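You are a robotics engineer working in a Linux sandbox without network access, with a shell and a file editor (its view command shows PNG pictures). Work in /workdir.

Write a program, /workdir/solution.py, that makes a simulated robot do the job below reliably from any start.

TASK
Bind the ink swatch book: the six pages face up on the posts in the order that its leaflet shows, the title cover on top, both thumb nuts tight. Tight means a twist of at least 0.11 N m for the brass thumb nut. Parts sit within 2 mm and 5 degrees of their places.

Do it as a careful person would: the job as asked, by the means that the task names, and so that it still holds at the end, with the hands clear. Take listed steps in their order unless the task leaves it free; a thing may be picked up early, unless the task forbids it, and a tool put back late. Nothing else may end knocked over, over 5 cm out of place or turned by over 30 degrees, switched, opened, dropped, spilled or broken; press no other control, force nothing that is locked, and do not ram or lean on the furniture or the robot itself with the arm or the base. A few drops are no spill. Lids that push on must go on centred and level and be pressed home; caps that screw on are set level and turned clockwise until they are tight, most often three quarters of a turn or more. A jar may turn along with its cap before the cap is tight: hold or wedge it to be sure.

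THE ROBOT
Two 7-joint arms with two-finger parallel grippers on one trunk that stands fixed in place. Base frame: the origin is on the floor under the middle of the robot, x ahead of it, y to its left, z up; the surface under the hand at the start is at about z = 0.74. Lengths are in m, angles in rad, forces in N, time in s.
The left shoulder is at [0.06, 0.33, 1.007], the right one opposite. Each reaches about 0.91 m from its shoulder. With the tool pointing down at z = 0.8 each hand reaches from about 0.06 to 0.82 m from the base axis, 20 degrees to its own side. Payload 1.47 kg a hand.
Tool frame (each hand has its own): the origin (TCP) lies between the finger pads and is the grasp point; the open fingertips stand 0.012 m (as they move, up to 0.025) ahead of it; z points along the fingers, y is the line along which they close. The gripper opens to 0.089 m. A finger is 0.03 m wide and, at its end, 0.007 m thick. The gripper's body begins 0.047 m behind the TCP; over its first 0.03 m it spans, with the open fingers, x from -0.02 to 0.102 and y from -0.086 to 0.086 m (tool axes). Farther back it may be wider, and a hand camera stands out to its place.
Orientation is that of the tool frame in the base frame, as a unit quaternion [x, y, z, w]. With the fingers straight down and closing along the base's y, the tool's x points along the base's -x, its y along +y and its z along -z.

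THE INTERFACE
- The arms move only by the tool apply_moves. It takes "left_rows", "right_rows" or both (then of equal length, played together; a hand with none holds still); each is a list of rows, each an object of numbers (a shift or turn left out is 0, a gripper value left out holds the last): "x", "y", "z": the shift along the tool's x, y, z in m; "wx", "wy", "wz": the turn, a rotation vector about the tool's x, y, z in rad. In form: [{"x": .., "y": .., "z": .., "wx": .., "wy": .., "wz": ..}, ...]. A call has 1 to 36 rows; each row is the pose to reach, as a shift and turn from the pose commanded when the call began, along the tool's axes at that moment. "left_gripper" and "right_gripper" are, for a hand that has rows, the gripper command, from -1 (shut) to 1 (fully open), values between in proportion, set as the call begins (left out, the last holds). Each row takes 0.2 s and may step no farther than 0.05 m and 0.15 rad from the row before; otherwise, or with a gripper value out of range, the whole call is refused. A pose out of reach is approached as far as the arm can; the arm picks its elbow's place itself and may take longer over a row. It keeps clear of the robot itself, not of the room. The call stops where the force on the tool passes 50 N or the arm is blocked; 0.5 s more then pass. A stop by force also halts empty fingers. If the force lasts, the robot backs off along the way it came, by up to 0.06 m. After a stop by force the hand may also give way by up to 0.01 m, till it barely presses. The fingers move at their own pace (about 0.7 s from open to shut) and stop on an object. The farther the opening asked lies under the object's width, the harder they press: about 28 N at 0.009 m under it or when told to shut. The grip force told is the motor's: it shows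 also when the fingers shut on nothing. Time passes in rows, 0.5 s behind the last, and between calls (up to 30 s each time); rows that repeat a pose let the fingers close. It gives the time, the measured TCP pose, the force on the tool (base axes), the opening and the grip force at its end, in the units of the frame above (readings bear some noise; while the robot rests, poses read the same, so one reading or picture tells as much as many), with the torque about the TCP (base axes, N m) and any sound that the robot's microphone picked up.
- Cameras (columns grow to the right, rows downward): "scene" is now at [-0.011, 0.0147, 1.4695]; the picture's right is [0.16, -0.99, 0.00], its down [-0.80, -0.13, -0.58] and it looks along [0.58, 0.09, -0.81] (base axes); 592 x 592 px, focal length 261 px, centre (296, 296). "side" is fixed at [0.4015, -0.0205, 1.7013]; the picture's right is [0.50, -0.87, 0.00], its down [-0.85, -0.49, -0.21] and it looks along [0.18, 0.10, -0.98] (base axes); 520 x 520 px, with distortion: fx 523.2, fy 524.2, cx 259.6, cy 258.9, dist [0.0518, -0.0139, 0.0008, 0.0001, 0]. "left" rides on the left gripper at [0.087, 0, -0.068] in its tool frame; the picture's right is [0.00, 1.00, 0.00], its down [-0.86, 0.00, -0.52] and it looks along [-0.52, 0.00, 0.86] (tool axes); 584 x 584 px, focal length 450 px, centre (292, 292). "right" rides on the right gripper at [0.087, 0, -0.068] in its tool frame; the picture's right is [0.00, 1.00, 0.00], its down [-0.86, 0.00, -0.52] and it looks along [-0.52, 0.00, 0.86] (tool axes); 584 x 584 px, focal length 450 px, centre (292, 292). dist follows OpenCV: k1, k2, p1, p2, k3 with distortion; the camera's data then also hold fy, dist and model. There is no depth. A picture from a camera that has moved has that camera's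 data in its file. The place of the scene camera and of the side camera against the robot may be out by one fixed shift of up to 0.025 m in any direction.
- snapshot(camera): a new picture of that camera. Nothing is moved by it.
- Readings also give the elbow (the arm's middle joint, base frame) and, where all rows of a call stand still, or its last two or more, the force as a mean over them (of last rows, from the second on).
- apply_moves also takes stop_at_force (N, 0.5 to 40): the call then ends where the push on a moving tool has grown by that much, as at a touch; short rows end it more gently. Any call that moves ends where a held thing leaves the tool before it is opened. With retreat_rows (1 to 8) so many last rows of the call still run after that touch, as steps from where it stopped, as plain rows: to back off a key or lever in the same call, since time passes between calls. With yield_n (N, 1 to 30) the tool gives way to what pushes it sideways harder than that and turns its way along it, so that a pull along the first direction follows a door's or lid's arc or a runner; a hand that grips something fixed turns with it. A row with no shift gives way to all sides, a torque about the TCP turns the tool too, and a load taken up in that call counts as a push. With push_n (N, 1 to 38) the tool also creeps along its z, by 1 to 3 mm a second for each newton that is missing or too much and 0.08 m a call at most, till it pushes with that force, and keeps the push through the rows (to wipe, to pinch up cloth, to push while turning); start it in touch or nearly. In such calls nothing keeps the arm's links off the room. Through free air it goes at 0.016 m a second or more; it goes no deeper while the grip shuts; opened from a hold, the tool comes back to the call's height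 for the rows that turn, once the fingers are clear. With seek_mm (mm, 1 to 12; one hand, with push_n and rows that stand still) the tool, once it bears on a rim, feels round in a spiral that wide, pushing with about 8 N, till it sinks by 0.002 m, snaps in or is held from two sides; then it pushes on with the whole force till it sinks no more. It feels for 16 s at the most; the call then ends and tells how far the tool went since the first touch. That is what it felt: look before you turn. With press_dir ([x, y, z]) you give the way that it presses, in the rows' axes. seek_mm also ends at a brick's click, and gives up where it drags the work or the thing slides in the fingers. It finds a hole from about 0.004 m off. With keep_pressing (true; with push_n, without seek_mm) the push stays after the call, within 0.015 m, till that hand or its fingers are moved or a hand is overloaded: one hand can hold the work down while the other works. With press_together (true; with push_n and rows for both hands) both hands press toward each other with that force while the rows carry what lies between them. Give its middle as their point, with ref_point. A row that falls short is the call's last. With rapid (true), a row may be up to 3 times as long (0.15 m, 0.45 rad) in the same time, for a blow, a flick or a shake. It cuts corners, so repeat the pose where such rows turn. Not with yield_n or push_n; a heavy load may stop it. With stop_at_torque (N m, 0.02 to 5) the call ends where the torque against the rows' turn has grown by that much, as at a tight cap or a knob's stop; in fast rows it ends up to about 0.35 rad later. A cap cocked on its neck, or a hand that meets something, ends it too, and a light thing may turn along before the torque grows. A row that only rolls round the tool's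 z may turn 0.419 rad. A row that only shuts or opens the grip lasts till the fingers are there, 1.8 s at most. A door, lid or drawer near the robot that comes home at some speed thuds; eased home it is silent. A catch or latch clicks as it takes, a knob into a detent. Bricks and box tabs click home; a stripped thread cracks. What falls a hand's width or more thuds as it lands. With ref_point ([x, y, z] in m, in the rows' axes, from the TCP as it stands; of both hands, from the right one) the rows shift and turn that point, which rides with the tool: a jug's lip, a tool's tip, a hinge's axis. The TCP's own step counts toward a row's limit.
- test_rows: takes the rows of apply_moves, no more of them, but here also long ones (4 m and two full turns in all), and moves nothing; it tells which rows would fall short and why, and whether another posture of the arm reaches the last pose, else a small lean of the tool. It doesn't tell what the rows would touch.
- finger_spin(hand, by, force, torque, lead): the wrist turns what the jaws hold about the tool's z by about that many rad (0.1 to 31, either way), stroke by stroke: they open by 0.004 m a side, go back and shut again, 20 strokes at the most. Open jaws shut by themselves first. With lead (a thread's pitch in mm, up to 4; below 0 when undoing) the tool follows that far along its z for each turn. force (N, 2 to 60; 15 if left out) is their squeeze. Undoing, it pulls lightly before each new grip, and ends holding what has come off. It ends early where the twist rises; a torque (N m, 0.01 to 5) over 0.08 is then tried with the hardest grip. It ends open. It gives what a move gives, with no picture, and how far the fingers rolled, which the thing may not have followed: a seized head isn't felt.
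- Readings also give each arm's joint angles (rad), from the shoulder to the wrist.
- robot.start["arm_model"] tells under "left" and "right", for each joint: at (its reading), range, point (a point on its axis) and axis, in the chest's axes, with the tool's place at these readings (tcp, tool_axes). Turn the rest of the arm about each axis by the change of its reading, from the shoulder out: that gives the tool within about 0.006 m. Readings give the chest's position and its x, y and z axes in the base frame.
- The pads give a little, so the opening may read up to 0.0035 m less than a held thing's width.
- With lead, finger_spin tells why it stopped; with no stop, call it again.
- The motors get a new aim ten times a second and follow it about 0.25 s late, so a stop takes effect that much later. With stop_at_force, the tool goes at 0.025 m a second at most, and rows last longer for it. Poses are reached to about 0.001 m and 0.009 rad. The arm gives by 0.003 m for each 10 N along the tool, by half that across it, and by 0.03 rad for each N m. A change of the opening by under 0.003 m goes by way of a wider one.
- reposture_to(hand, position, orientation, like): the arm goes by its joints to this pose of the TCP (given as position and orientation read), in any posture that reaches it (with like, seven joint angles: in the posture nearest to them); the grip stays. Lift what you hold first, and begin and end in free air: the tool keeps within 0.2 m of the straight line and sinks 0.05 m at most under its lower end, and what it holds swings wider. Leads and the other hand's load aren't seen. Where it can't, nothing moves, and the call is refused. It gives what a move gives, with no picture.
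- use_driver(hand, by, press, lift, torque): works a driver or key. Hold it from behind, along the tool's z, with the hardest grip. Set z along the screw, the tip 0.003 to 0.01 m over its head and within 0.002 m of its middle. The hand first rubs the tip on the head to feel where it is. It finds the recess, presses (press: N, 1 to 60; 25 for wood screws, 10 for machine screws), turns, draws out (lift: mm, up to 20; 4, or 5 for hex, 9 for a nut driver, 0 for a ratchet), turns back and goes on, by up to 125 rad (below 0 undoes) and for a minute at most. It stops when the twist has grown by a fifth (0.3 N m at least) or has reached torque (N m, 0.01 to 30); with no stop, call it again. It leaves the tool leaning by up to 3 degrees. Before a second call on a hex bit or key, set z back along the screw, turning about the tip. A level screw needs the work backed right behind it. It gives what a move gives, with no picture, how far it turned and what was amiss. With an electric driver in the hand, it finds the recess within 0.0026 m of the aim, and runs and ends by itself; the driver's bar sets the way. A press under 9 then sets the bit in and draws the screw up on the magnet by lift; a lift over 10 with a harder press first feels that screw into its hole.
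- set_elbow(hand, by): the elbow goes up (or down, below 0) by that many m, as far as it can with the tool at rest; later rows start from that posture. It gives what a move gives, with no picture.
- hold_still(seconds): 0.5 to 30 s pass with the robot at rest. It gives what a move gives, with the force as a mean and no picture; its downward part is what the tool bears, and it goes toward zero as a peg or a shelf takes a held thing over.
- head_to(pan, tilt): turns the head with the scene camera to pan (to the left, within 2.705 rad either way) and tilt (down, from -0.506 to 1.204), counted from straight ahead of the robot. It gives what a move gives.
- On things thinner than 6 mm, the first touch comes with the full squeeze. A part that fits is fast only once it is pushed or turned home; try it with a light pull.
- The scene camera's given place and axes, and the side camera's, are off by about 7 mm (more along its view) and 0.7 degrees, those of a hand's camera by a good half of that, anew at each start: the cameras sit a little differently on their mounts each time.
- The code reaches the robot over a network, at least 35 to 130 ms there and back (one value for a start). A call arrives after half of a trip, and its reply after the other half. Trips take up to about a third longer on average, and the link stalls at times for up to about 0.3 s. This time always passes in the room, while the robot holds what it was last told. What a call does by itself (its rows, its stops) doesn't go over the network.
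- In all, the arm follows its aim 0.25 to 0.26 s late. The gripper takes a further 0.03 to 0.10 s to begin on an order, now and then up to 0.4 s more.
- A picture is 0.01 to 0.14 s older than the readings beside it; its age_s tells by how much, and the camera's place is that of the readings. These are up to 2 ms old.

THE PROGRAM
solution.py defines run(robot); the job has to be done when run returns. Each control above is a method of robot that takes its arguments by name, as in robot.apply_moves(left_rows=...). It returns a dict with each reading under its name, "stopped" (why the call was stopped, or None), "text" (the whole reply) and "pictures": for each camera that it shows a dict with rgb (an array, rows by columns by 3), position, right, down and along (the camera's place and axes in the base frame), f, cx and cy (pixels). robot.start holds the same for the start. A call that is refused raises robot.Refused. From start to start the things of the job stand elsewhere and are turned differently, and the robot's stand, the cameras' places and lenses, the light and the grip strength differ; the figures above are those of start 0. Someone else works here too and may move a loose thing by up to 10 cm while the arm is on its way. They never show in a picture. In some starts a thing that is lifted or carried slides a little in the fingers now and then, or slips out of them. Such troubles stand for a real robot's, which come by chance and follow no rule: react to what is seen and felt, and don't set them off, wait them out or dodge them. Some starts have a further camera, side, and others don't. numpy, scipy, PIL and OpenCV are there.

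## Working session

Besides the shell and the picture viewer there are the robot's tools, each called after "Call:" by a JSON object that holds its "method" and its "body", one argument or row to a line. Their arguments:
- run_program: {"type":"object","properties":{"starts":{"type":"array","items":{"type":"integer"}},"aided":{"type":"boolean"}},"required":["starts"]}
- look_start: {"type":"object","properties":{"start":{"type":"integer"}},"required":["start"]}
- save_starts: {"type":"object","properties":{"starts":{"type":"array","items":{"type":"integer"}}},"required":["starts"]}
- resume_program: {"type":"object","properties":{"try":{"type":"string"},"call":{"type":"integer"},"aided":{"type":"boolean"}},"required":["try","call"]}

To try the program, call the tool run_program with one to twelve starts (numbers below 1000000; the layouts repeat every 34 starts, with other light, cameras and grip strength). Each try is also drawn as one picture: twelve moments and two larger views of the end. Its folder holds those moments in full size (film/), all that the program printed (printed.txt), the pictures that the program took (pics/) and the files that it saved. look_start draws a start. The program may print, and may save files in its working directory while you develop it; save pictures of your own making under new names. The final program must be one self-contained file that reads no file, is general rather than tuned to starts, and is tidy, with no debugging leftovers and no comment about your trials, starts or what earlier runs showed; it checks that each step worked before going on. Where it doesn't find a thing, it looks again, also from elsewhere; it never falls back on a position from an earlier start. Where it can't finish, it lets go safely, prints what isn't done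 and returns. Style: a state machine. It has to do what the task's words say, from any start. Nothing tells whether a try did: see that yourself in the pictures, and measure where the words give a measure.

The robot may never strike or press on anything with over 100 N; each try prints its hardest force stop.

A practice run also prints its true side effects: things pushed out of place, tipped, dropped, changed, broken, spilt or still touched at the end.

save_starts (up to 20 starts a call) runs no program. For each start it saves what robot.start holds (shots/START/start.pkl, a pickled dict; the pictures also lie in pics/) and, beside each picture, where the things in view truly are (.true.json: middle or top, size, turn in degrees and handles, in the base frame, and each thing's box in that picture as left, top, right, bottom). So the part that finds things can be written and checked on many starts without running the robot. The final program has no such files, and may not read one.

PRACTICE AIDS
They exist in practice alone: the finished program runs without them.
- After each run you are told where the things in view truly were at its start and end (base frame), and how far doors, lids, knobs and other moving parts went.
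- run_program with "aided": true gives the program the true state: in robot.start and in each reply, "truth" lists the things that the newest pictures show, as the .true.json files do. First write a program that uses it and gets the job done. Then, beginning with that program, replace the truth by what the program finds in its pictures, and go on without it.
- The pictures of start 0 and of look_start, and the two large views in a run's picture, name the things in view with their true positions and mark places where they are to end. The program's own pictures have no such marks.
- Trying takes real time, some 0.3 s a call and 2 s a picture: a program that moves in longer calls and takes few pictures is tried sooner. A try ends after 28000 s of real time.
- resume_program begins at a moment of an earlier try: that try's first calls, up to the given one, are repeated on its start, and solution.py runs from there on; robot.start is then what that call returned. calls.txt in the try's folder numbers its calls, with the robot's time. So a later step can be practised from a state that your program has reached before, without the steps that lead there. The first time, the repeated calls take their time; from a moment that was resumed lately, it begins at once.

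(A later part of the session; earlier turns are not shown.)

```bash
cd /workdir; mkdir -p dev; cat > dev/summ.py <<'E'
import pickle, json, glob, numpy as np
for s in range(40):
    d=pickle.load(open(f'shots/{s}/start.pkl','rb'))
    th={}
    for f in glob.glob(f'shots/{s}/pics/*.true.json'):
        for t in json.load(open(f))['things']:
            th[(t['name'],tuple(t['centre']))]=t
    print(s, list(d['pictures']), d['left_position'], d['right_position'], d['head pan, tilt'], d['chest position'])
    print('   ', '; '.join(f"{t['name'].split()[0]} {t['centre'][0]:.3f},{t['centre'][1]:.3f},{t['centre'][2]:.3f} {t['yaw']:.0f} t{t['tilt']}" for t in th.values()))
E
python3 dev/summ.py
```

```text
0 ['scene', 'right', 'left', 'side'] [0.5779, 0.2824, 0.9962] [0.4334, -0.1626, 1.0645] [0.161, 0.948] [-0.0, -0.0001, 1.007]
    black 0.590,-0.130,0.761 3 t0; purple 0.590,0.185,0.761 -2 t0; blue 0.590,-0.215,0.761 178 t0; teal 0.590,0.355,0.761 1 t0; green 0.590,0.270,0.761 -178 t0; red 0.590,-0.045,0.761 -3 t0; title 0.710,0.150,0.761 -93 t0; brass 0.515,0.103,0.757 52 t0; brass 0.716,-0.152,0.757 66 t0; post 0.600,0.070,0.767 -90 t0; grey 0.635,0.070,0.750 -90 t0
1 ['scene', 'right', 'left', 'side'] [0.4307, 0.1694, 1.0736] [0.4376, -0.2889, 1.0347] [-0.086, 0.66] [0.0001, -0.0001, 1.0069]
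    black 0.590,-0.180,0.761 3 t0; purple 0.590,0.135,0.761 -2 t0; blue 0.590,-0.265,0.761 178 t0; teal 0.590,0.305,0.761 1 t0; green 0.590,0.220,0.761 -178 t0; red 0.590,-0.095,0.761 -3 t0; title 0.710,0.100,0.761 -93 t0; brass 0.729,0.254,0.757 -156 t0; brass 0.668,-0.267,0.757 31 t0; post 0.600,0.020,0.767 -90 t0; grey 0.635,0.020,0.750 -90 t0
2 ['scene', 'right', 'left', 'side'] [0.4342, 0.239, 1.0186] [0.3721, -0.1221, 1.0936] [0.049, 0.663] [0.0001, -0.0, 1.0068]
    black 0.590,-0.130,0.761 3 t0; purple 0.590,0.185,0.761 -2 t0; blue 0.590,-0.215,0.761 178 t0; teal 0.590,0.355,0.761 1 t0; green 0.590,0.270,0.761 -178 t0; red 0.590,-0.045,0.761 -3 t0; title 0.710,0.150,0.761 -93 t0; brass 0.532,0.124,0.757 -163 t0; brass 0.737,0.294,0.757 -104 t0; post 0.600,0.070,0.767 -90 t0; grey 0.635,0.070,0.750 -90 t0
3 ['scene', 'right', 'left', 'side'] [0.4407, 0.1418, 1.0547] [0.4398, -0.3411, 1.0516] [0.042, 0.663] [0.0001, 0.0, 1.0069]
    black 0.590,-0.230,0.761 3 t0; purple 0.590,0.085,0.761 -2 t0; blue 0.590,-0.315,0.761 178 t0; teal 0.590,0.255,0.761 1 t0; green 0.590,0.170,0.761 -178 t0; red 0.590,-0.145,0.761 -3 t0; title 0.710,0.050,0.761 -93 t0; brass 0.501,0.009,0.748 -67 t40; brass 0.692,-0.265,0.757 79 t0; post 0.600,-0.030,0.767 -90 t0; grey 0.635,-0.030,0.750 -90 t0
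4 ['scene', 'right', 'left', 'side'] [0.4463, 0.1225, 1.0518] [0.4117, -0.2111, 1.0815] [0.049, 0.654] [-0.0001, 0.0002, 1.0071]
    black 0.590,-0.180,0.761 3 t0; purple 0.590,0.135,0.761 -2 t0; blue 0.590,-0.265,0.761 178 t0; teal 0.590,0.305,0.761 1 t0; green 0.590,0.220,0.761 -178 t0; red 0.590,-0.095,0.761 -3 t0; title 0.710,0.100,0.761 -93 t0; brass 0.679,-0.248,0.757 -37 t0; brass 0.678,-0.205,0.757 -103 t0; post 0.600,0.020,0.767 -90 t0; grey 0.635,0.020,0.750 -90 t0
5 ['scene', 'right', 'left', 'side'] [0.401, 0.5398, 1.0575] [0.3951, -0.2417, 1.0956] [-0.117, 0.934] [-0.0, 0.0, 1.0071]
    black 0.590,-0.280,0.761 3 t0; purple 0.590,0.035,0.761 -2 t0; blue 0.590,-0.365,0.761 178 t0; teal 0.590,0.205,0.761 1 t0; green 0.590,0.120,0.761 -178 t0; red 0.590,-0.195,0.761 -3 t0; title 0.710,0.000,0.761 -93 t0; brass 0.673,-0.156,0.757 -14 t0; brass 0.752,-0.168,0.757 -152 t0; address 0.575,0.610,0.815 -90 t0; label 0.616,0.610,0.777 -90 t0; post 0.600,-0.080,0.767 -90 t0
6 ['scene', 'right', 'left', 'side'] [0.4435, 0.1323, 0.9989] [0.4093, -0.2164, 1.0893] [0.023, 0.873] [0.0, -0.0001, 1.0069]
    black 0.590,-0.180,0.761 3 t0; purple 0.590,0.135,0.761 -2 t0; blue 0.590,-0.265,0.761 178 t0; teal 0.590,0.305,0.761 1 t0; green 0.590,0.220,0.761 -178 t0; red 0.590,-0.095,0.761 -3 t0; title 0.710,0.100,0.761 -93 t0; brass 0.537,0.070,0.757 35 t0; brass 0.694,-0.348,0.745 -46 t0; post 0.600,0.020,0.767 -90 t0; grey 0.635,0.020,0.750 -90 t0
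7 ['scene', 'right', 'left', 'side'] [0.4876, 0.1083, 0.9917] [0.3943, -0.2427, 1.0897] [-0.052, 0.932] [0.0002, 0.0, 1.007]
    black 0.690,-0.180,0.761 3 t0; purple 0.690,0.135,0.761 -2 t0; blue 0.690,-0.265,0.761 178 t0; teal 0.690,0.305,0.761 1 t0; green 0.690,0.220,0.761 -178 t0; red 0.690,-0.095,0.761 -3 t0; title 0.810,0.100,0.761 -93 t0; brass 0.555,0.084,0.745 69 t0; brass 0.602,-0.287,0.748 -101 t40; post 0.700,0.020,0.767 -90 t0; grey 0.735,0.020,0.750 -90 t0
8 ['scene', 'right', 'left', 'side'] [0.4603, 0.0468, 0.9907] [0.4867, -0.3588, 1.0164] [-0.105, 0.869] [0.0001, -0.0001, 1.0071]
    black 0.590,-0.280,0.761 3 t0; purple 0.590,0.035,0.761 -2 t0; blue 0.590,-0.365,0.761 178 t0; teal 0.590,0.205,0.761 1 t0; green 0.590,0.120,0.761 -178 t0; red 0.590,-0.195,0.761 -3 t0; title 0.710,0.000,0.761 -93 t0; brass 0.667,-0.153,0.757 91 t0; brass 0.513,-0.141,0.757 61 t0; post 0.600,-0.080,0.767 -90 t0; grey 0.635,-0.080,0.750 -90 t0
9 ['scene', 'right', 'left', 'side'] [0.3949, 0.2411, 1.0401] [0.3615, -0.1505, 1.085] [0.035, 0.906] [-0.0, -0.0001, 1.0072]
    black 0.540,-0.130,0.761 3 t0; purple 0.540,0.185,0.761 -2 t0; blue 0.540,-0.215,0.761 178 t0; teal 0.540,0.355,0.761 1 t0; green 0.540,0.270,0.761 -178 t0; red 0.540,-0.045,0.761 -3 t0; title 0.660,0.150,0.761 -93 t0; brass 0.619,-0.184,0.757 -143 t0; brass 0.462,0.165,0.757 56 t0; post 0.550,0.070,0.767 -90 t0; grey 0.585,0.070,0.750 -90 t0
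10 ['scene', 'right', 'left', 'side'] [0.4233, 0.1872, 1.045] [0.4235, -0.1864, 1.0209] [0.01, 0.775] [-0.0001, -0.0001, 1.007]
    black 0.590,-0.130,0.761 3 t0; purple 0.590,0.185,0.761 -2 t0; blue 0.590,-0.215,0.761 178 t0; teal 0.590,0.355,0.761 1 t0; green 0.590,0.270,0.761 -178 t0; red 0.590,-0.045,0.761 -3 t0; title 0.710,0.150,0.761 -93 t0; brass 0.769,-0.030,0.748 100 t40; brass 0.516,0.056,0.757 -166 t0; post 0.600,0.070,0.767 -90 t0; grey 0.635,0.070,0.750 -90 t0
11 ['scene', 'right', 'left', 'side'] [0.4436, 0.1313, 0.9854] [0.5774, -0.2723, 0.9888] [-0.005, 1.021] [0.0001, -0.0002, 1.0071]
    black 0.540,-0.180,0.761 3 t0; purple 0.540,0.135,0.761 -2 t0; blue 0.540,-0.265,0.761 178 t0; teal 0.540,0.305,0.761 1 t0; green 0.540,0.220,0.761 -178 t0; red 0.540,-0.095,0.761 -3 t0; title 0.660,0.100,0.761 -93 t0; brass 0.363,0.091,0.745 103 t0; brass 0.610,0.012,0.757 94 t0; post 0.550,0.020,0.767 -90 t0; grey 0.585,0.020,0.750 -90 t0; swatch 0.827,0.017,0.873 -90 t0
12 ['scene', 'right', 'left', 'side'] [0.3881, 0.0527, 1.0954] [0.3999, -0.2324, 1.0932] [-0.07, 0.853] [-0.0, 0.0, 1.0071]
    black 0.540,-0.230,0.761 3 t0; purple 0.540,0.085,0.761 -2 t0; blue 0.540,-0.315,0.761 178 t0; teal 0.540,0.255,0.761 1 t0; green 0.540,0.170,0.761 -178 t0; red 0.540,-0.145,0.761 -3 t0; title 0.660,0.050,0.761 -93 t0; brass 0.625,-0.134,0.757 86 t0; brass 0.453,-0.273,0.750 -90 t90; post 0.550,-0.030,0.767 -90 t0; grey 0.585,-0.030,0.750 -90 t0
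13 ['scene', 'right', 'left', 'side'] [0.4223, 0.1892, 1.07] [0.4046, -0.2246, 1.0747] [0.026, 0.934] [-0.0, 0.0, 1.007]
    black 0.540,-0.130,0.761 3 t0; purple 0.540,0.185,0.761 -2 t0; blue 0.540,-0.215,0.761 178 t0; teal 0.540,0.355,0.761 1 t0; green 0.540,0.270,0.761 -178 t0; red 0.540,-0.045,0.761 -3 t0; title 0.660,0.150,0.761 -93 t0; brass 0.662,0.349,0.757 13 t0; brass 0.622,-0.203,0.757 129 t0; post 0.550,0.070,0.767 -90 t0; grey 0.585,0.070,0.750 -90 t0
14 ['scene', 'right', 'left', 'side'] [0.4285, 0.1748, 1.0603] [0.516, -0.2235, 1.0004] [0.127, 0.922] [0.0, 0.0001, 1.0071]
    black 0.540,-0.130,0.761 3 t0; purple 0.540,0.185,0.761 -2 t0; blue 0.540,-0.215,0.761 178 t0; teal 0.540,0.355,0.761 1 t0; green 0.540,0.270,0.761 -178 t0; red 0.540,-0.045,0.761 -3 t0; title 0.660,0.150,0.761 -93 t0; brass 0.722,0.199,0.745 -15 t0; brass 0.718,-0.022,0.749 115 t47; post 0.550,0.070,0.767 -90 t0; grey 0.585,0.070,0.750 -90 t0
15 ['scene', 'right', 'left', 'side'] [0.3892, 0.043, 1.095] [0.4792, -0.2916, 1.0014] [0.042, 0.726] [-0.0002, -0.0001, 1.0071]
    black 0.540,-0.230,0.761 3 t0; purple 0.540,0.085,0.761 -2 t0; blue 0.540,-0.315,0.761 178 t0; teal 0.540,0.255,0.761 1 t0; green 0.540,0.170,0.761 -178 t0; red 0.540,-0.145,0.761 -3 t0; title 0.660,0.050,0.761 -93 t0; brass 0.720,-0.082,0.747 38 t22; brass 0.625,-0.347,0.757 103 t0; post 0.550,-0.030,0.767 -90 t0; grey 0.585,-0.030,0.750 -90 t0
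16 ['scene', 'right', 'left', 'side'] [0.4303, 0.1703, 1.0648] [0.4212, -0.1916, 1.0759] [0.082, 0.911] [-0.0001, -0.0, 1.0071]
    black 0.540,-0.130,0.761 3 t0; purple 0.540,0.185,0.761 -2 t0; blue 0.540,-0.215,0.761 178 t0; teal 0.540,0.355,0.761 1 t0; green 0.540,0.270,0.761 -178 t0; red 0.540,-0.045,0.761 -3 t0; title 0.660,0.150,0.761 -93 t0; brass 0.627,0.310,0.757 19 t0; brass 0.647,0.016,0.757 69 t0; post 0.550,0.070,0.767 -90 t0; grey 0.585,0.070,0.750 -90 t0
17 ['scene', 'right', 'left', 'side'] [0.3792, 0.2656, 1.0953] [0.4351, -0.1573, 1.0674] [0.173, 0.899] [0.0, 0.0001, 1.0072]
    black 0.540,-0.080,0.761 3 t0; purple 0.540,0.235,0.761 -2 t0; blue 0.540,-0.165,0.761 178 t0; teal 0.540,0.405,0.761 1 t0; green 0.540,0.320,0.761 -178 t0; red 0.540,0.005,0.761 -3 t0; title 0.660,0.200,0.761 -93 t0; brass 0.489,0.159,0.757 -70 t0; brass 0.446,0.047,0.745 13 t0; post 0.550,0.120,0.767 -90 t0; grey 0.585,0.120,0.750 -90 t0
18 ['scene', 'right', 'left', 'side'] [0.3693, 0.1309, 1.093] [0.4165, -0.2021, 1.0275] [0.154, 0.895] [-0.0001, 0.0, 1.007]
    black 0.590,-0.130,0.761 3 t0; purple 0.590,0.185,0.761 -2 t0; blue 0.590,-0.215,0.761 178 t0; teal 0.590,0.355,0.761 1 t0; green 0.590,0.270,0.761 -178 t0; red 0.590,-0.045,0.761 -3 t0; title 0.710,0.150,0.761 -93 t0; brass 0.486,-0.199,0.745 -102 t180; brass 0.730,-0.102,0.757 33 t0; post 0.600,0.070,0.767 -90 t0; grey 0.635,0.070,0.750 -90 t0
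19 ['scene', 'right', 'left', 'side'] [0.4592, 0.0583, 1.0106] [0.4965, -0.2664, 0.9966] [-0.222, 0.668] [-0.0, 0.0, 1.0071]
    black 0.590,-0.280,0.761 3 t0; purple 0.590,0.035,0.761 -2 t0; blue 0.590,-0.365,0.761 178 t0; teal 0.590,0.205,0.761 1 t0; green 0.590,0.120,0.761 -178 t0; red 0.590,-0.195,0.761 -3 t0; title 0.710,0.000,0.761 -93 t0; brass 0.717,-0.240,0.757 -128 t0; brass 0.543,-0.067,0.757 160 t0; post 0.600,-0.080,0.767 -90 t0; grey 0.635,-0.080,0.750 -90 t0
20 ['scene', 'right', 'left', 'side'] [0.5766, 0.2634, 0.9981] [0.5786, -0.3277, 0.9935] [-0.005, 0.698] [0.0001, -0.0, 1.0069]
    black 0.590,-0.180,0.761 3 t0; purple 0.590,0.135,0.761 -2 t0; blue 0.590,-0.265,0.761 178 t0; teal 0.590,0.305,0.761 1 t0; green 0.590,0.220,0.761 -178 t0; red 0.590,-0.095,0.761 -3 t0; title 0.710,0.100,0.761 -93 t0; brass 0.695,0.240,0.757 139 t0; brass 0.537,0.007,0.757 -126 t0; post 0.600,0.020,0.767 -90 t0; grey 0.635,0.020,0.750 -90 t0; swatch 0.913,0.135,0.873 -95 t0
21 ['scene', 'right', 'left', 'side'] [0.3978, 0.2364, 1.0885] [0.4508, -0.1048, 1.018] [0.082, 0.799] [0.0001, -0.0002, 1.0069]
    black 0.590,-0.130,0.761 3 t0; purple 0.590,0.185,0.761 -2 t0; blue 0.590,-0.215,0.761 178 t0; teal 0.590,0.355,0.761 1 t0; green 0.590,0.270,0.761 -178 t0; red 0.590,-0.045,0.761 -3 t0; title 0.710,0.150,0.761 -93 t0; brass 0.683,-0.248,0.757 -120 t0; brass 0.499,0.111,0.750 90 t90; post 0.600,0.070,0.767 -90 t0; grey 0.635,0.070,0.750 -90 t0
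22 ['scene', 'right', 'left', 'side'] [0.4104, 0.2138, 1.0334] [0.4271, -0.1786, 1.0354] [-0.035, 0.925] [0.0001, 0.0002, 1.0069]
    black 0.540,-0.180,0.761 3 t0; purple 0.540,0.135,0.761 -2 t0; blue 0.540,-0.265,0.761 178 t0; teal 0.540,0.305,0.761 1 t0; green 0.540,0.220,0.761 -178 t0; red 0.540,-0.095,0.761 -3 t0; title 0.660,0.100,0.761 -93 t0; brass 0.465,0.164,0.757 173 t0; brass 0.702,0.224,0.757 10 t0; post 0.550,0.020,0.767 -90 t0; grey 0.585,0.020,0.750 -90 t0
23 ['scene', 'right', 'left', 'side'] [0.4364, 0.1542, 1.032] [0.3693, -0.1304, 1.0787] [0.033, 0.859] [0.0001, 0.0001, 1.0072]
    black 0.640,-0.130,0.761 3 t0; purple 0.640,0.185,0.761 -2 t0; blue 0.640,-0.215,0.761 178 t0; teal 0.640,0.355,0.761 1 t0; green 0.640,0.270,0.761 -178 t0; red 0.640,-0.045,0.761 -3 t0; title 0.760,0.150,0.761 -93 t0; brass 0.537,-0.196,0.745 147 t180; brass 0.515,-0.073,0.745 -74 t0; post 0.650,0.070,0.767 -90 t0; grey 0.685,0.070,0.750 -90 t0
24 ['scene', 'right', 'left', 'side'] [0.4399, 0.1432, 0.991] [0.4343, -0.1603, 0.9972] [-0.087, 0.749] [-0.0001, 0.0001, 1.0071]
    black 0.590,-0.180,0.761 3 t0; purple 0.590,0.135,0.761 -2 t0; blue 0.590,-0.265,0.761 178 t0; teal 0.590,0.305,0.761 1 t0; green 0.590,0.220,0.761 -178 t0; red 0.590,-0.095,0.761 -3 t0; title 0.710,0.100,0.761 -93 t0; brass 0.529,0.027,0.757 168 t0; brass 0.722,0.015,0.757 -86 t0; post 0.600,0.020,0.767 -90 t0; grey 0.635,0.020,0.750 -90 t0
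25 ['scene', 'right', 'left', 'side'] [0.464, 0.2649, 0.9902] [0.6083, -0.2707, 0.9904] [0.162, 0.845] [-0.0002, -0.0002, 1.007]
    black 0.540,-0.080,0.761 3 t0; purple 0.540,0.235,0.761 -2 t0; blue 0.540,-0.165,0.761 178 t0; teal 0.540,0.405,0.761 1 t0; green 0.540,0.320,0.761 -178 t0; red 0.540,0.005,0.761 -3 t0; title 0.660,0.200,0.761 -93 t0; brass 0.465,0.178,0.757 -7 t0; brass 0.523,-0.246,0.745 44 t0; post 0.550,0.120,0.767 -90 t0; grey 0.585,0.120,0.750 -90 t0
26 ['scene', 'right', 'left', 'side'] [0.4498, 0.1088, 1.0342] [0.4306, -0.3162, 1.0595] [-0.117, 0.885] [0.0, -0.0, 1.0072]
    black 0.540,-0.230,0.761 3 t0; purple 0.540,0.085,0.761 -2 t0; blue 0.540,-0.315,0.761 178 t0; teal 0.540,0.255,0.761 1 t0; green 0.540,0.170,0.761 -178 t0; red 0.540,-0.145,0.761 -3 t0; title 0.660,0.050,0.761 -93 t0; brass 0.665,-0.220,0.757 -95 t0; brass 0.438,-0.376,0.745 -84 t180; post 0.550,-0.030,0.767 -90 t0; grey 0.585,-0.030,0.750 -90 t0
27 ['scene', 'right', 'left', 'side'] [0.4394, 0.2656, 1.0606] [0.444, -0.1308, 1.0444] [0.133, 0.88] [0.0001, -0.0, 1.007]
    black 0.540,-0.080,0.761 3 t0; purple 0.540,0.235,0.761 -2 t0; blue 0.540,-0.165,0.761 178 t0; teal 0.540,0.405,0.761 1 t0; green 0.540,0.320,0.761 -178 t0; red 0.540,0.005,0.761 -3 t0; title 0.660,0.200,0.761 -93 t0; brass 0.674,0.037,0.757 -164 t0; brass 0.490,0.165,0.757 24 t0; post 0.550,0.120,0.767 -90 t0; grey 0.585,0.120,0.750 -90 t0
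28 ['scene', 'right', 'left', 'side'] [0.4434, 0.132, 1.0509] [0.3911, -0.2476, 1.0953] [-0.072, 0.92] [0.0, -0.0001, 1.0071]
    black 0.540,-0.230,0.761 3 t0; purple 0.540,0.085,0.761 -2 t0; blue 0.540,-0.315,0.761 178 t0; teal 0.540,0.255,0.761 1 t0; green 0.540,0.170,0.761 -178 t0; red 0.540,-0.145,0.761 -3 t0; title 0.660,0.050,0.761 -93 t0; brass 0.685,-0.075,0.757 -109 t0; brass 0.435,-0.115,0.745 144 t180; post 0.550,-0.030,0.767 -90 t0; grey 0.585,-0.030,0.750 -90 t0
29 ['scene', 'right', 'left', 'side'] [0.4443, 0.6746, 1.0165] [0.4224, -0.1892, 1.0276] [-0.038, 0.991] [-0.0001, 0.0002, 1.0068]
    black 0.690,-0.130,0.761 3 t0; purple 0.690,0.185,0.761 -2 t0; blue 0.690,-0.215,0.761 178 t0; teal 0.690,0.355,0.761 1 t0; green 0.690,0.270,0.761 -178 t0; red 0.690,-0.045,0.761 -3 t0; title 0.810,0.150,0.761 -93 t0; brass 0.780,-0.165,0.757 -40 t0; brass 0.618,-0.227,0.757 -90 t0; address 0.675,0.760,0.815 -90 t0; label 0.716,0.760,0.777 -90 t0
30 ['scene', 'right', 'left', 'side'] [0.4164, 0.2016, 1.0915] [0.4406, -0.1416, 1.0322] [0.03, 0.803] [0.0001, 0.0001, 1.007]
    black 0.590,-0.130,0.761 3 t0; purple 0.590,0.185,0.761 -2 t0; blue 0.590,-0.215,0.761 178 t0; teal 0.590,0.355,0.761 1 t0; green 0.590,0.270,0.761 -178 t0; red 0.590,-0.045,0.761 -3 t0; title 0.710,0.150,0.761 -93 t0; brass 0.741,0.020,0.757 168 t0; brass 0.772,0.139,0.745 -35 t0; post 0.600,0.070,0.767 -90 t0; grey 0.635,0.070,0.750 -90 t0
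31 ['scene', 'right', 'left', 'side'] [0.4376, 0.1499, 1.034] [0.4337, -0.162, 1.066] [0.173, 0.908] [0.0001, -0.0001, 1.0069]
    black 0.540,-0.130,0.761 3 t0; purple 0.540,0.185,0.761 -2 t0; blue 0.540,-0.215,0.761 178 t0; teal 0.540,0.355,0.761 1 t0; green 0.540,0.270,0.761 -178 t0; red 0.540,-0.045,0.761 -3 t0; title 0.660,0.150,0.761 -93 t0; brass 0.454,-0.018,0.750 -90 t90; brass 0.685,-0.088,0.757 -144 t0; post 0.550,0.070,0.767 -90 t0; grey 0.585,0.070,0.750 -90 t0
32 ['scene', 'right', 'left', 'side'] [0.4244, 0.1847, 1.0257] [0.5718, -0.2798, 1.0058] [0.028, 0.904] [-0.0001, 0.0, 1.007]
    black 0.540,-0.180,0.761 3 t0; purple 0.540,0.135,0.761 -2 t0; blue 0.540,-0.265,0.761 178 t0; teal 0.540,0.305,0.761 1 t0; green 0.540,0.220,0.761 -178 t0; red 0.540,-0.095,0.761 -3 t0; title 0.660,0.100,0.761 -93 t0; brass 0.642,-0.254,0.757 59 t0; brass 0.696,-0.086,0.757 28 t0; post 0.550,0.020,0.767 -90 t0; grey 0.585,0.020,0.750 -90 t0
33 ['scene', 'right', 'left', 'side'] [0.4314, 0.1673, 1.0272] [0.4019, -0.2297, 1.0659] [-0.091, 0.895] [0.0001, 0.0001, 1.007]
    black 0.590,-0.230,0.761 3 t0; purple 0.590,0.085,0.761 -2 t0; blue 0.590,-0.315,0.761 178 t0; teal 0.590,0.255,0.761 1 t0; green 0.590,0.170,0.761 -178 t0; red 0.590,-0.145,0.761 -3 t0; title 0.710,0.050,0.761 -93 t0; brass 0.734,-0.249,0.757 -177 t0; brass 0.525,-0.088,0.757 -108 t0; post 0.600,-0.030,0.767 -90 t0; grey 0.635,-0.030,0.750 -90 t0
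34 ['scene', 'right', 'left', 'side'] [0.4373, 0.152, 1.0281] [0.4285, -0.1744, 1.0325] [0.136, 0.894] [0.0, 0.0001, 1.007]
    black 0.590,-0.130,0.761 3 t0; purple 0.590,0.185,0.761 -2 t0; blue 0.590,-0.215,0.761 178 t0; teal 0.590,0.355,0.761 1 t0; green 0.590,0.270,0.761 -178 t0; red 0.590,-0.045,0.761 -3 t0; title 0.710,0.150,0.761 -93 t0; brass 0.515,0.103,0.757 52 t0; brass 0.716,-0.152,0.757 66 t0; post 0.600,0.070,0.767 -90 t0; grey 0.635,0.070,0.750 -90 t0
35 ['scene', 'right', 'left', 'side'] [0.3783, 0.5729, 1.0878] [0.4497, -0.2809, 1.0359] [-0.086, 0.726] [-0.0001, 0.0002, 1.0072]
    black 0.590,-0.180,0.761 3 t0; purple 0.590,0.135,0.761 -2 t0; blue 0.590,-0.265,0.761 178 t0; teal 0.590,0.305,0.761 1 t0; green 0.590,0.220,0.761 -178 t0; red 0.590,-0.095,0.761 -3 t0; title 0.710,0.100,0.761 -93 t0; brass 0.729,0.254,0.757 -156 t0; brass 0.668,-0.267,0.757 31 t0; address 0.575,0.710,0.815 -90 t0; label 0.616,0.710,0.777 -90 t0; post 0.600,0.020,0.767 -90 t0
36 ['scene', 'right', 'left', 'side'] [0.3198, 0.6346, 1.0282] [0.3832, -0.0797, 1.0549] [0.065, 0.887] [0.0001, 0.0, 1.0071]
    black 0.590,-0.130,0.761 3 t0; purple 0.590,0.185,0.761 -2 t0; blue 0.590,-0.215,0.761 178 t0; teal 0.590,0.355,0.761 1 t0; green 0.590,0.270,0.761 -178 t0; red 0.590,-0.045,0.761 -3 t0; title 0.710,0.150,0.761 -93 t0; brass 0.532,0.124,0.757 -163 t0; brass 0.737,0.294,0.757 -104 t0; address 0.576,0.760,0.815 -90 t0; post 0.600,0.070,0.767 -90 t0; label 0.616,0.760,0.777 -90 t0; grey 0.635,0.070,0.750 -90 t0
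37 ['scene', 'right', 'left', 'side'] [0.4487, 0.1124, 1.0306] [0.3943, -0.3071, 1.0531] [-0.023, 0.742] [0.0, 0.0001, 1.007]
    black 0.590,-0.230,0.761 3 t0; purple 0.590,0.085,0.761 -2 t0; blue 0.590,-0.315,0.761 178 t0; teal 0.590,0.255,0.761 1 t0; green 0.590,0.170,0.761 -178 t0; red 0.590,-0.145,0.761 -3 t0; title 0.710,0.050,0.761 -93 t0; brass 0.501,0.009,0.748 -67 t40; brass 0.692,-0.265,0.757 79 t0; post 0.600,-0.030,0.767 -90 t0; grey 0.635,-0.030,0.750 -90 t0
38 ['scene', 'right', 'left', 'side'] [0.4483, 0.1159, 1.0096] [0.4009, -0.2309, 1.0411] [0.087, 0.873] [-0.0, 0.0, 1.0071]
    black 0.590,-0.180,0.761 3 t0; purple 0.590,0.135,0.761 -2 t0; blue 0.590,-0.265,0.761 178 t0; teal 0.590,0.305,0.761 1 t0; green 0.590,0.220,0.761 -178 t0; red 0.590,-0.095,0.761 -3 t0; title 0.710,0.100,0.761 -93 t0; brass 0.679,-0.248,0.757 -37 t0; brass 0.678,-0.205,0.757 -103 t0; post 0.600,0.020,0.767 -90 t0; grey 0.635,0.020,0.750 -90 t0
39 ['scene', 'right', 'left', 'side'] [0.5134, 0.0843, 1.0805] [0.4023, -0.2288, 1.0427] [-0.061, 0.637] [0.0, -0.0001, 1.007]
    black 0.590,-0.280,0.761 3 t0; purple 0.590,0.035,0.761 -2 t0; blue 0.590,-0.365,0.761 178 t0; teal 0.590,0.205,0.761 1 t0; green 0.590,0.120,0.761 -178 t0; red 0.590,-0.195,0.761 -3 t0; title 0.710,0.000,0.761 -93 t0; brass 0.673,-0.156,0.757 -14 t0; brass 0.752,-0.168,0.757 -152 t0; post 0.600,-0.080,0.767 -90 t0; grey 0.635,-0.080,0.750 -90 t0
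```

```bash
cd /workdir; cat > dev/mont.py <<'E'
import sys, cv2, numpy as np
def mont(files, out, cols=3, size=None, labels=None):
    ims=[cv2.imread(f) if isinstance(f,str) else f for f in files]
    if size: ims=[cv2.resize(i,(size,int(size*i.shape[0]/i.shape[1])),interpolation=cv2.INTER_AREA) for i in ims]
    h=max(i.shape[0] for i in ims); w=max(i.shape[1] for i in ims)
    rows=(len(ims)+cols-1)//cols
    M=np.zeros((rows*h,cols*w,3),np.uint8)
    for k,i in enumerate(ims):
        M[k//cols*h:k//cols*h+i.shape[0],k%cols*w:k%cols*w+i.shape[1]]=i
        lab=labels[k] if labels else (files[k][-28:] if isinstance(files[k],str) else str(k))
        cv2.putText(M,lab,(k%cols*w+3,k//cols*h+14),0,0.45,(0,255,255),1)
    cv2.imwrite(out,M)
if __name__=='__main__':
    mont(sys.argv[4:],sys.argv[1],int(sys.argv[2]),int(sys.argv[3]) or None)
E
python3 dev/mont.py dev/m1.png 4 480 shots/{1,2,3,4,5,6,7,8,9,10,11,12}/pics/000_scene.png
```

```text
(no output)
```

View /workdir/dev/m1.png

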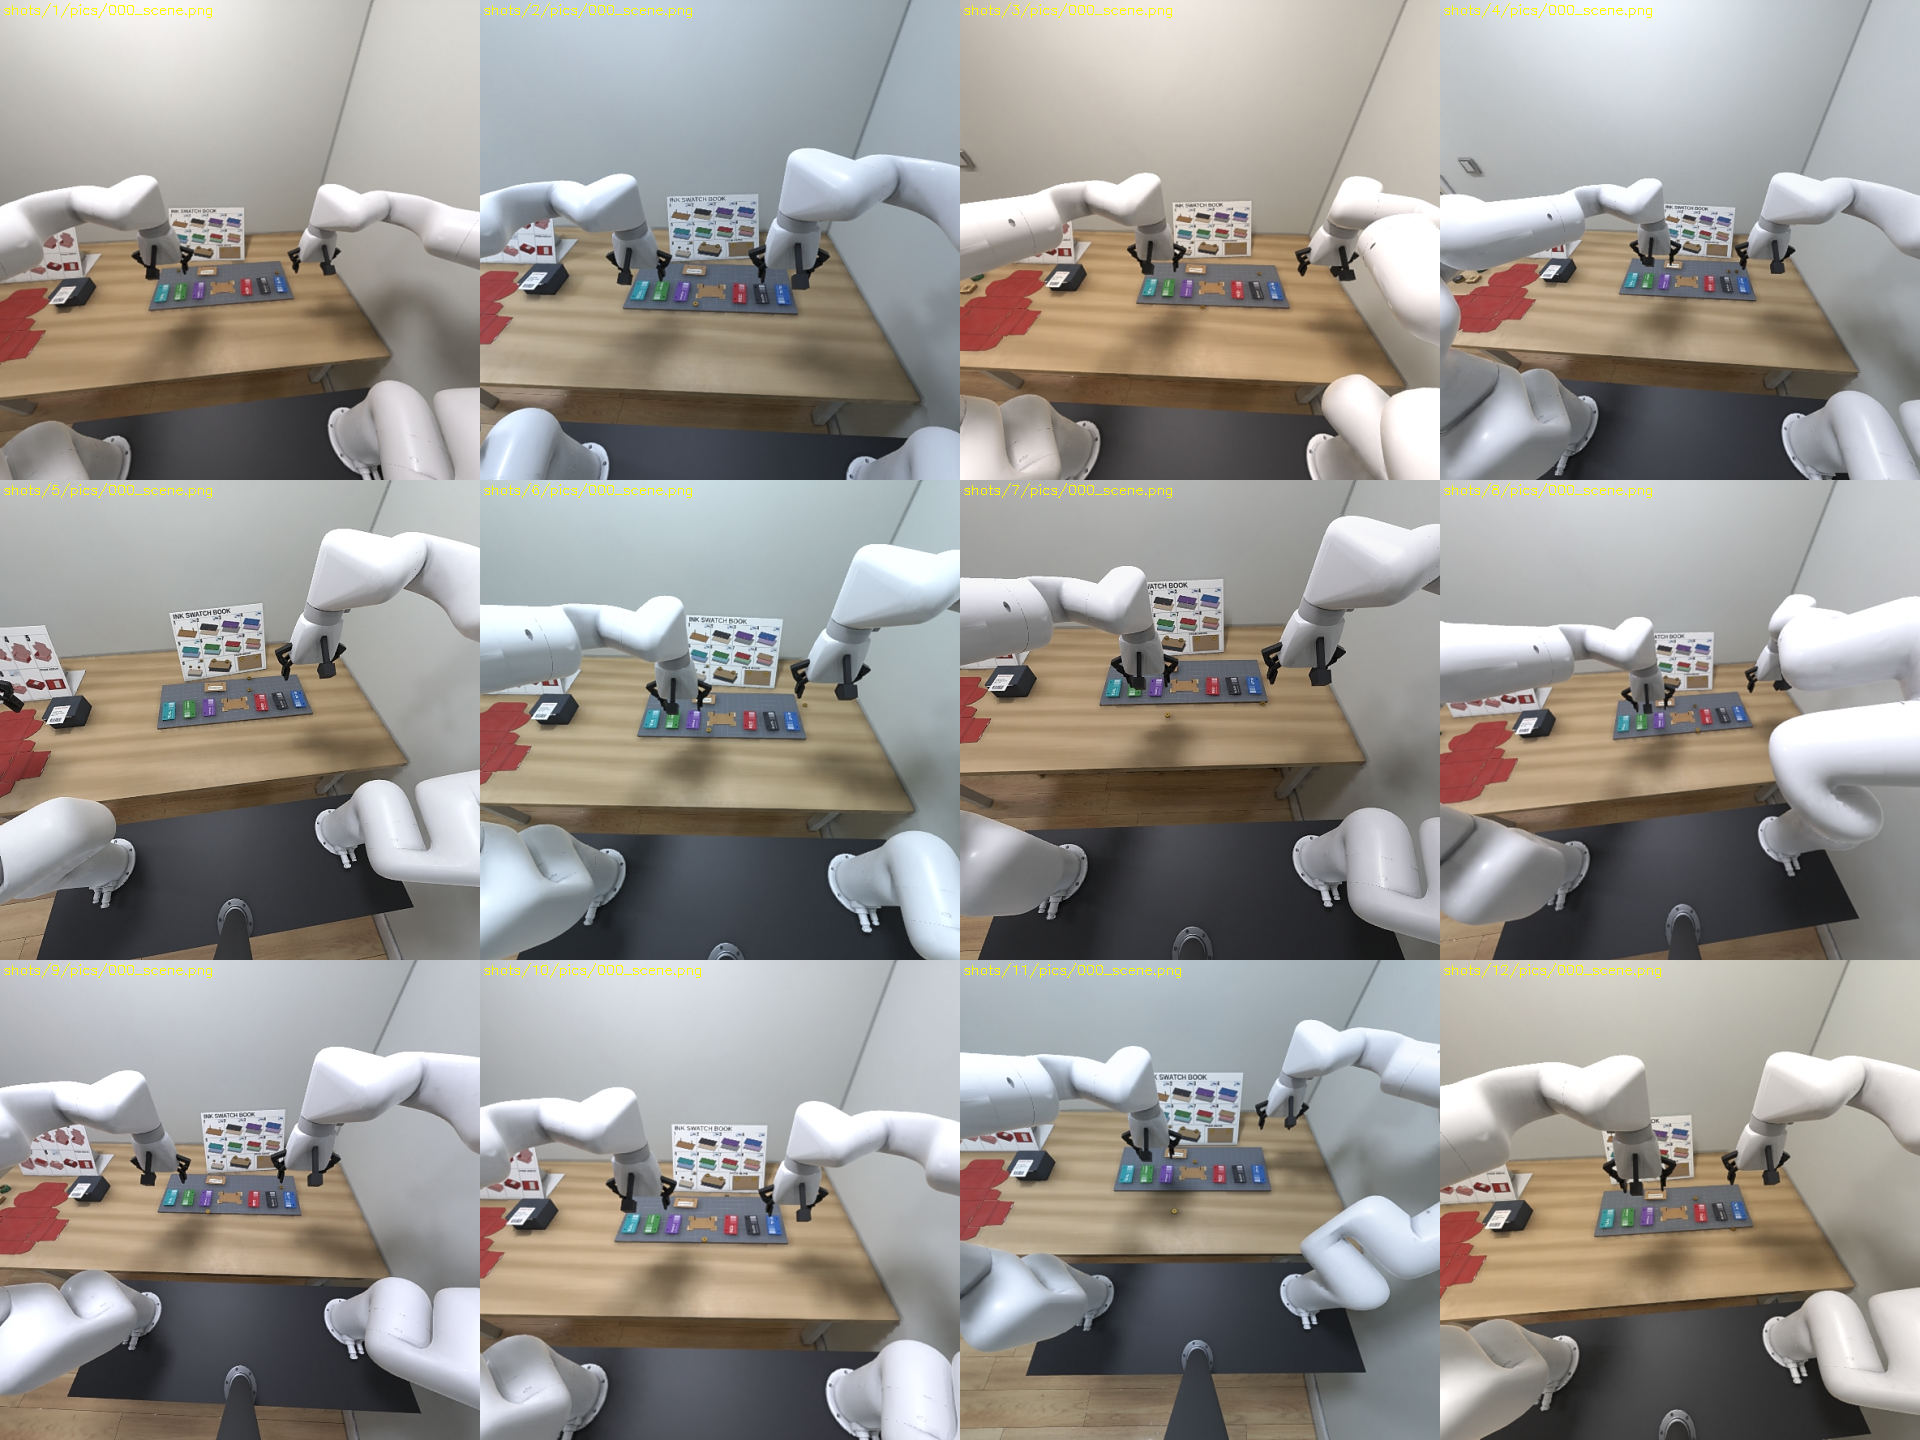

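```bash
cd /workdir; python3 - <<'E'
import json,glob,cv2,numpy as np,sys
sys.path.insert(0,'dev')
from mont import mont
ims=[];labs=[]
for s in range(40):
    for c in ('left','right'):
        im=cv2.imread(f'shots/{s}/pics/000_{c}.png')
        for t in json.load(open(f'shots/{s}/pics/000_{c}.true.json'))['things']:
            if 'nut' in t['name'] and 'box' in t:
                b=t['box']; cx=(b[0]+b[2])//2; cy=(b[1]+b[3])//2
                p=cv2.copyMakeBorder(im,40,40,40,40,cv2.BORDER_CONSTANT)
                cr=p[cy+10:cy+70,cx+10:cx+70]
                ims.append(cv2.resize(cr,(180,180),interpolation=cv2.INTER_CUBIC)); labs.append(f"{s}{c[0]} t{t['tilt']} z{t['centre'][2]}")
print(len(ims))
mont(ims[:80],'dev/m2.png',10,None,labs)
E
```

```text
102
```

View /workdir/dev/m2.png

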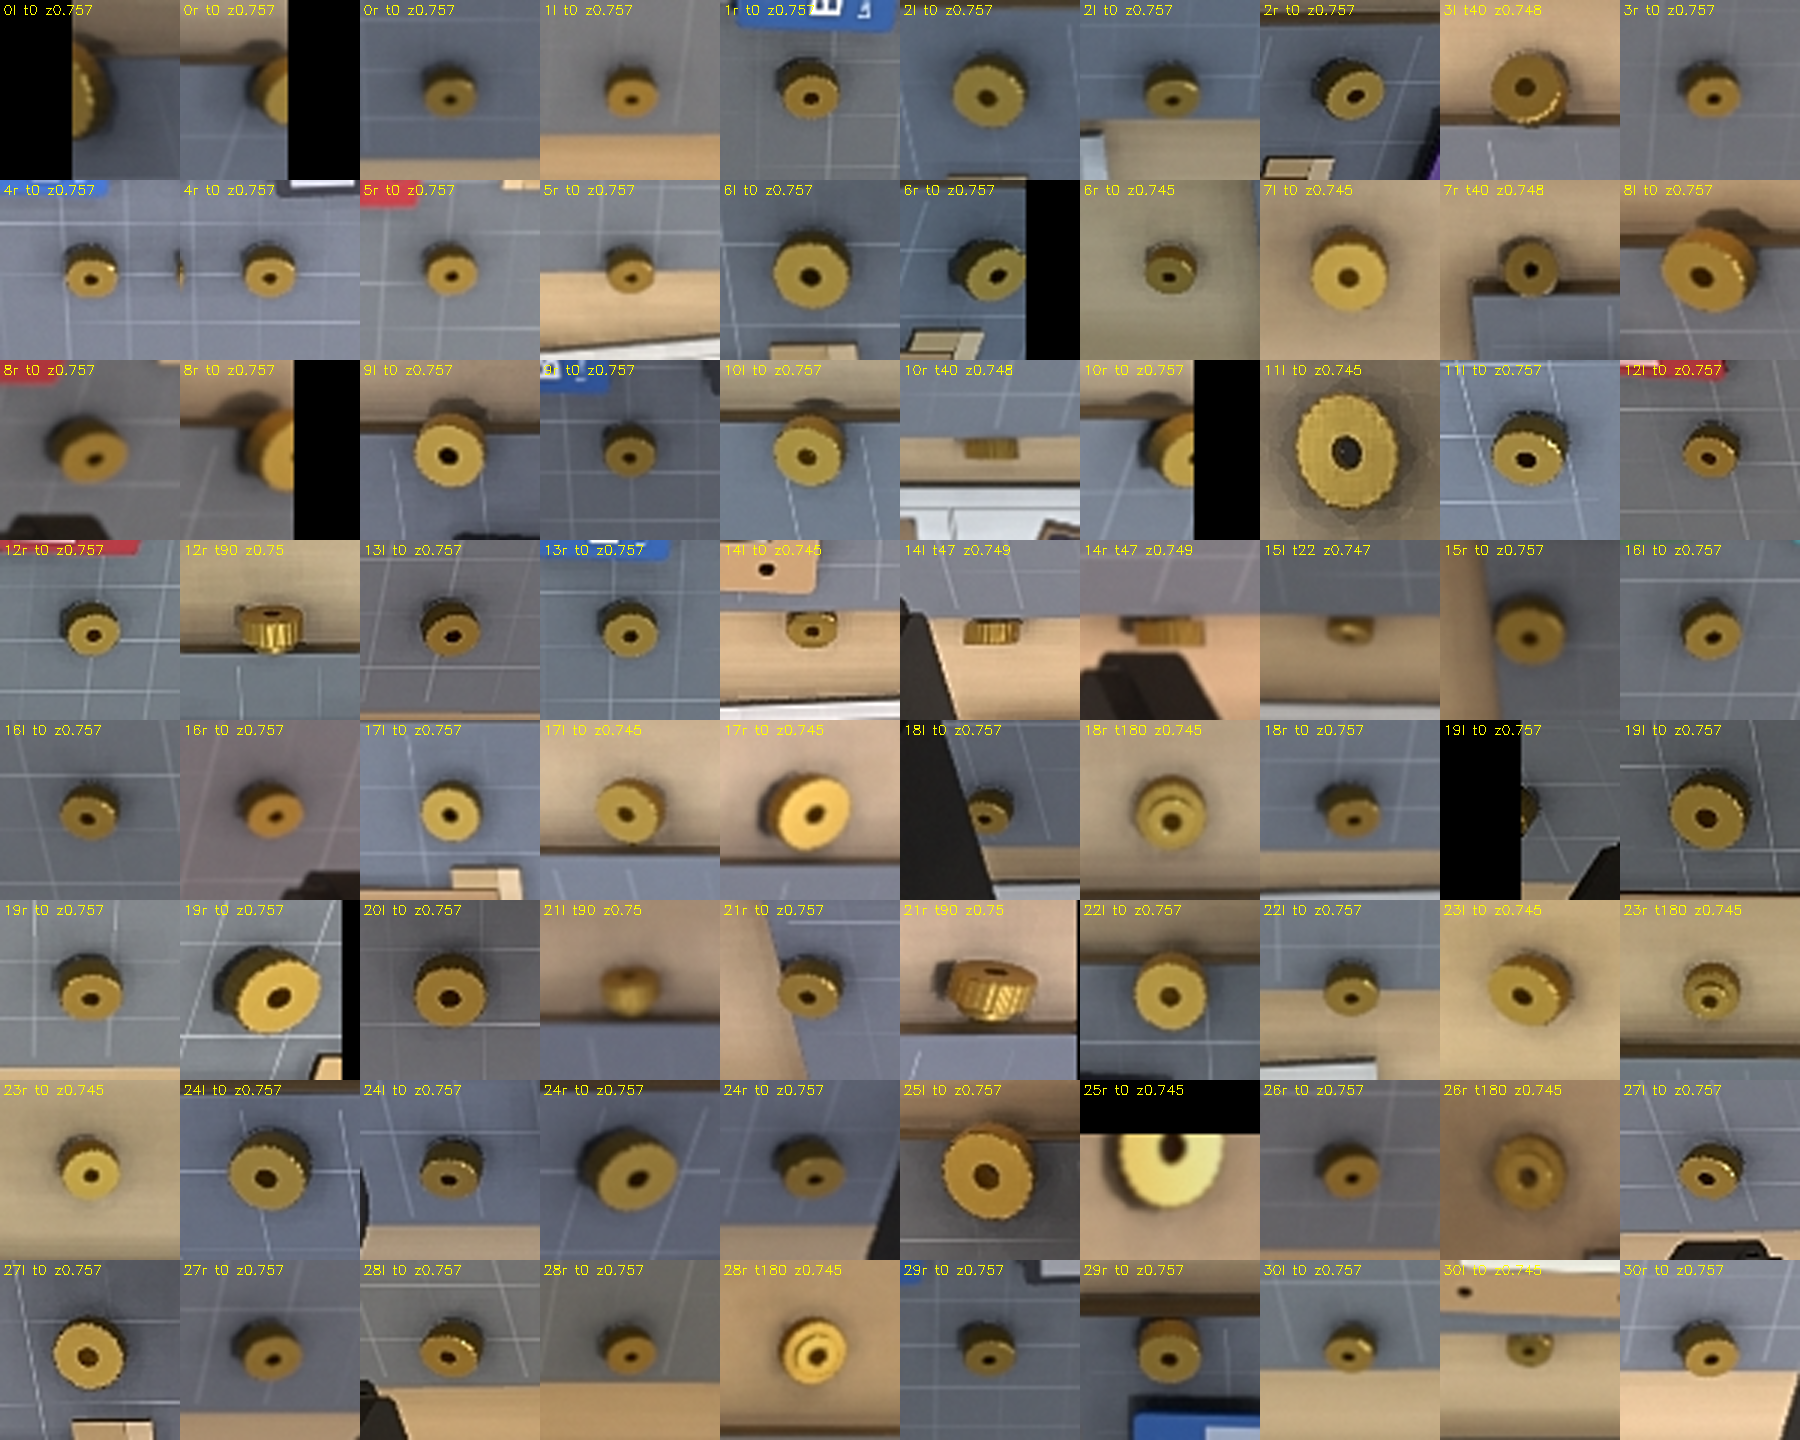

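```bash
cd /workdir; cat > dev/lib0.py <<'E'
import math, time, pickle
import numpy as np, cv2
from scipy.spatial.transform import Rotation as Rot

def down(yaw=0.0, pitch=0.0, roll=0.0):
    """Tool pointing down; yaw 0: camera on the robot's side. pitch>0 leans the fingers' tips away from the camera."""
    return Rot.from_euler('z', yaw).as_matrix() @ np.diag([-1., 1., -1.]) @ Rot.from_euler('y', -pitch).as_matrix() @ Rot.from_euler('x', roll).as_matrix()

class Bot:
    def __init__(s, robot):
        s.r = robot; s.last = robot.start; s.n = 0; s.log = []
    def pose(s, h):
        return np.array(s.last[h + '_position'], float), Rot.from_quat(s.last[h + '_orientation']).as_matrix()
    def rows(s, h, p, R, step=0.04, turn=0.14):
        p0, R0 = s.pose(h)
        d = R0.T @ (np.array(p) - p0); w = Rot.from_matrix(R0.T @ R).as_rotvec()
        n = max(1, math.ceil(np.linalg.norm(d) / step), math.ceil(np.linalg.norm(w) / turn))
        return [dict(zip(('x', 'y', 'z', 'wx', 'wy', 'wz'), map(float, np.r_[d, w] * k / n))) for k in range(1, n + 1)]
    def call(s, name, **k):
        t = time.time()
        r = getattr(s.r, name)(**k)
        if 'left_position' in r: s.last = r
        s.dt = time.time() - t
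        return r
    def go(s, h, p, R=None, grip=None, step=0.04, turn=0.14, hold=0, quiet=False, **k):
        if R is None: R = s.pose(h)[1]
        rows = s.rows(h, p, R, step, turn)
        rows += [rows[-1]] * hold
        a = {h + '_rows': rows[:36]}
        if grip is not None: a[h + '_gripper'] = grip
        r = s.call('apply_moves', **a, **k)
        p1, R1 = s.pose(h)
        if not quiet: print(f"go {h} t={r['time']} err={np.round((p1-p)*1000,1)} rot={np.round(Rot.from_matrix(R.T@R1).as_rotvec(),4)} F={r[h+'_ft_force']} T={r[h+'_wrist_torque']} open={r[h+'_opening']} gf={r[h+'_grip_force']} stop={r['stopped']} pics={list(r.get('pictures') or [])} dt={s.dt:.1f}")
        return r
    def snap(s, cam, tag=None):
        r = s.call('snapshot', camera=cam)
        p = r['pictures'][cam]
        s.n += 1
        rec = {k: v for k, v in r.items() if k != 'pictures'}; rec['pic'] = dict(p); rec['cam'] = cam; rec['tag'] = tag
        rec['last'] = {k: v for k, v in s.last.items() if k != 'pictures'}
        pickle.dump(rec, open(f'snap_{s.n:03d}.pkl', 'wb'))
        return p
E
cat > dev/ex1.py <<'E'
def run(robot):
    b = Bot(robot)
    r = b.go('left', [0.45, 0.40, 1.0], down())
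    print(r['text'])
    r = b.call('snapshot', camera='scene'); print(r.keys(), r['text'], b.dt)
    b.go('right', [0.70, 0.07, 0.95], down(0, 0.6)); b.snap('right')
    b.go('right', [0.60, 0.07, 0.85], down()); b.snap('right')
    b.go('right', [0.60, 0.07, 0.81], down()); b.snap('right')
    b.go('right', [0.59, -0.045, 0.82], down()); b.snap('right')
    b.go('right', [0.54, -0.045, 0.81], down(0, 0.5)); b.snap('right')
    b.go('right', [0.70, -0.152, 0.82], down()); b.snap('right')
    b.go('right', [0.68, -0.152, 0.80], down(0,0.5)); b.snap('right')
    b.go('right', [0.60, 0.07, 0.85], down(math.pi/2)); b.snap('right'); print(b.last['right_joint angles'])
    b.go('right', [0.60, 0.07, 0.85], down(0));
    b.go('right', [0.60, 0.07, 0.85], down(-math.pi/2)); b.snap('right'); print(b.last['right_joint angles'])
    b.go('right', [0.50, -0.1, 0.9], down(0));
    for g in (0.6,0.2,-0.2,-0.55,-1):
        b.go('right', [0.50, -0.1, 0.9], down(0), grip=g, hold=2); b.snap('right')
    r=b.go('right', [0.40, -0.1, 0.8], down(0))
    r=b.go('right', [0.40, -0.1, 0.745], down(0), stop_at_force=3); print(r['text'])
    for g in (-0.55,-0.2,0.2,0.6,1):
        r=b.go('right', [0.40, -0.1, 0.775], down(0), grip=g, hold=3)
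        r=b.go('right', [0.40, -0.1, 0.745], down(0), stop_at_force=3, step=0.002); print(r['right_position'])
    b.go('right', [0.40, -0.1, 0.85], down(0))
E
cat dev/lib0.py dev/ex1.py > solution.py
```

```text
(no output)
```

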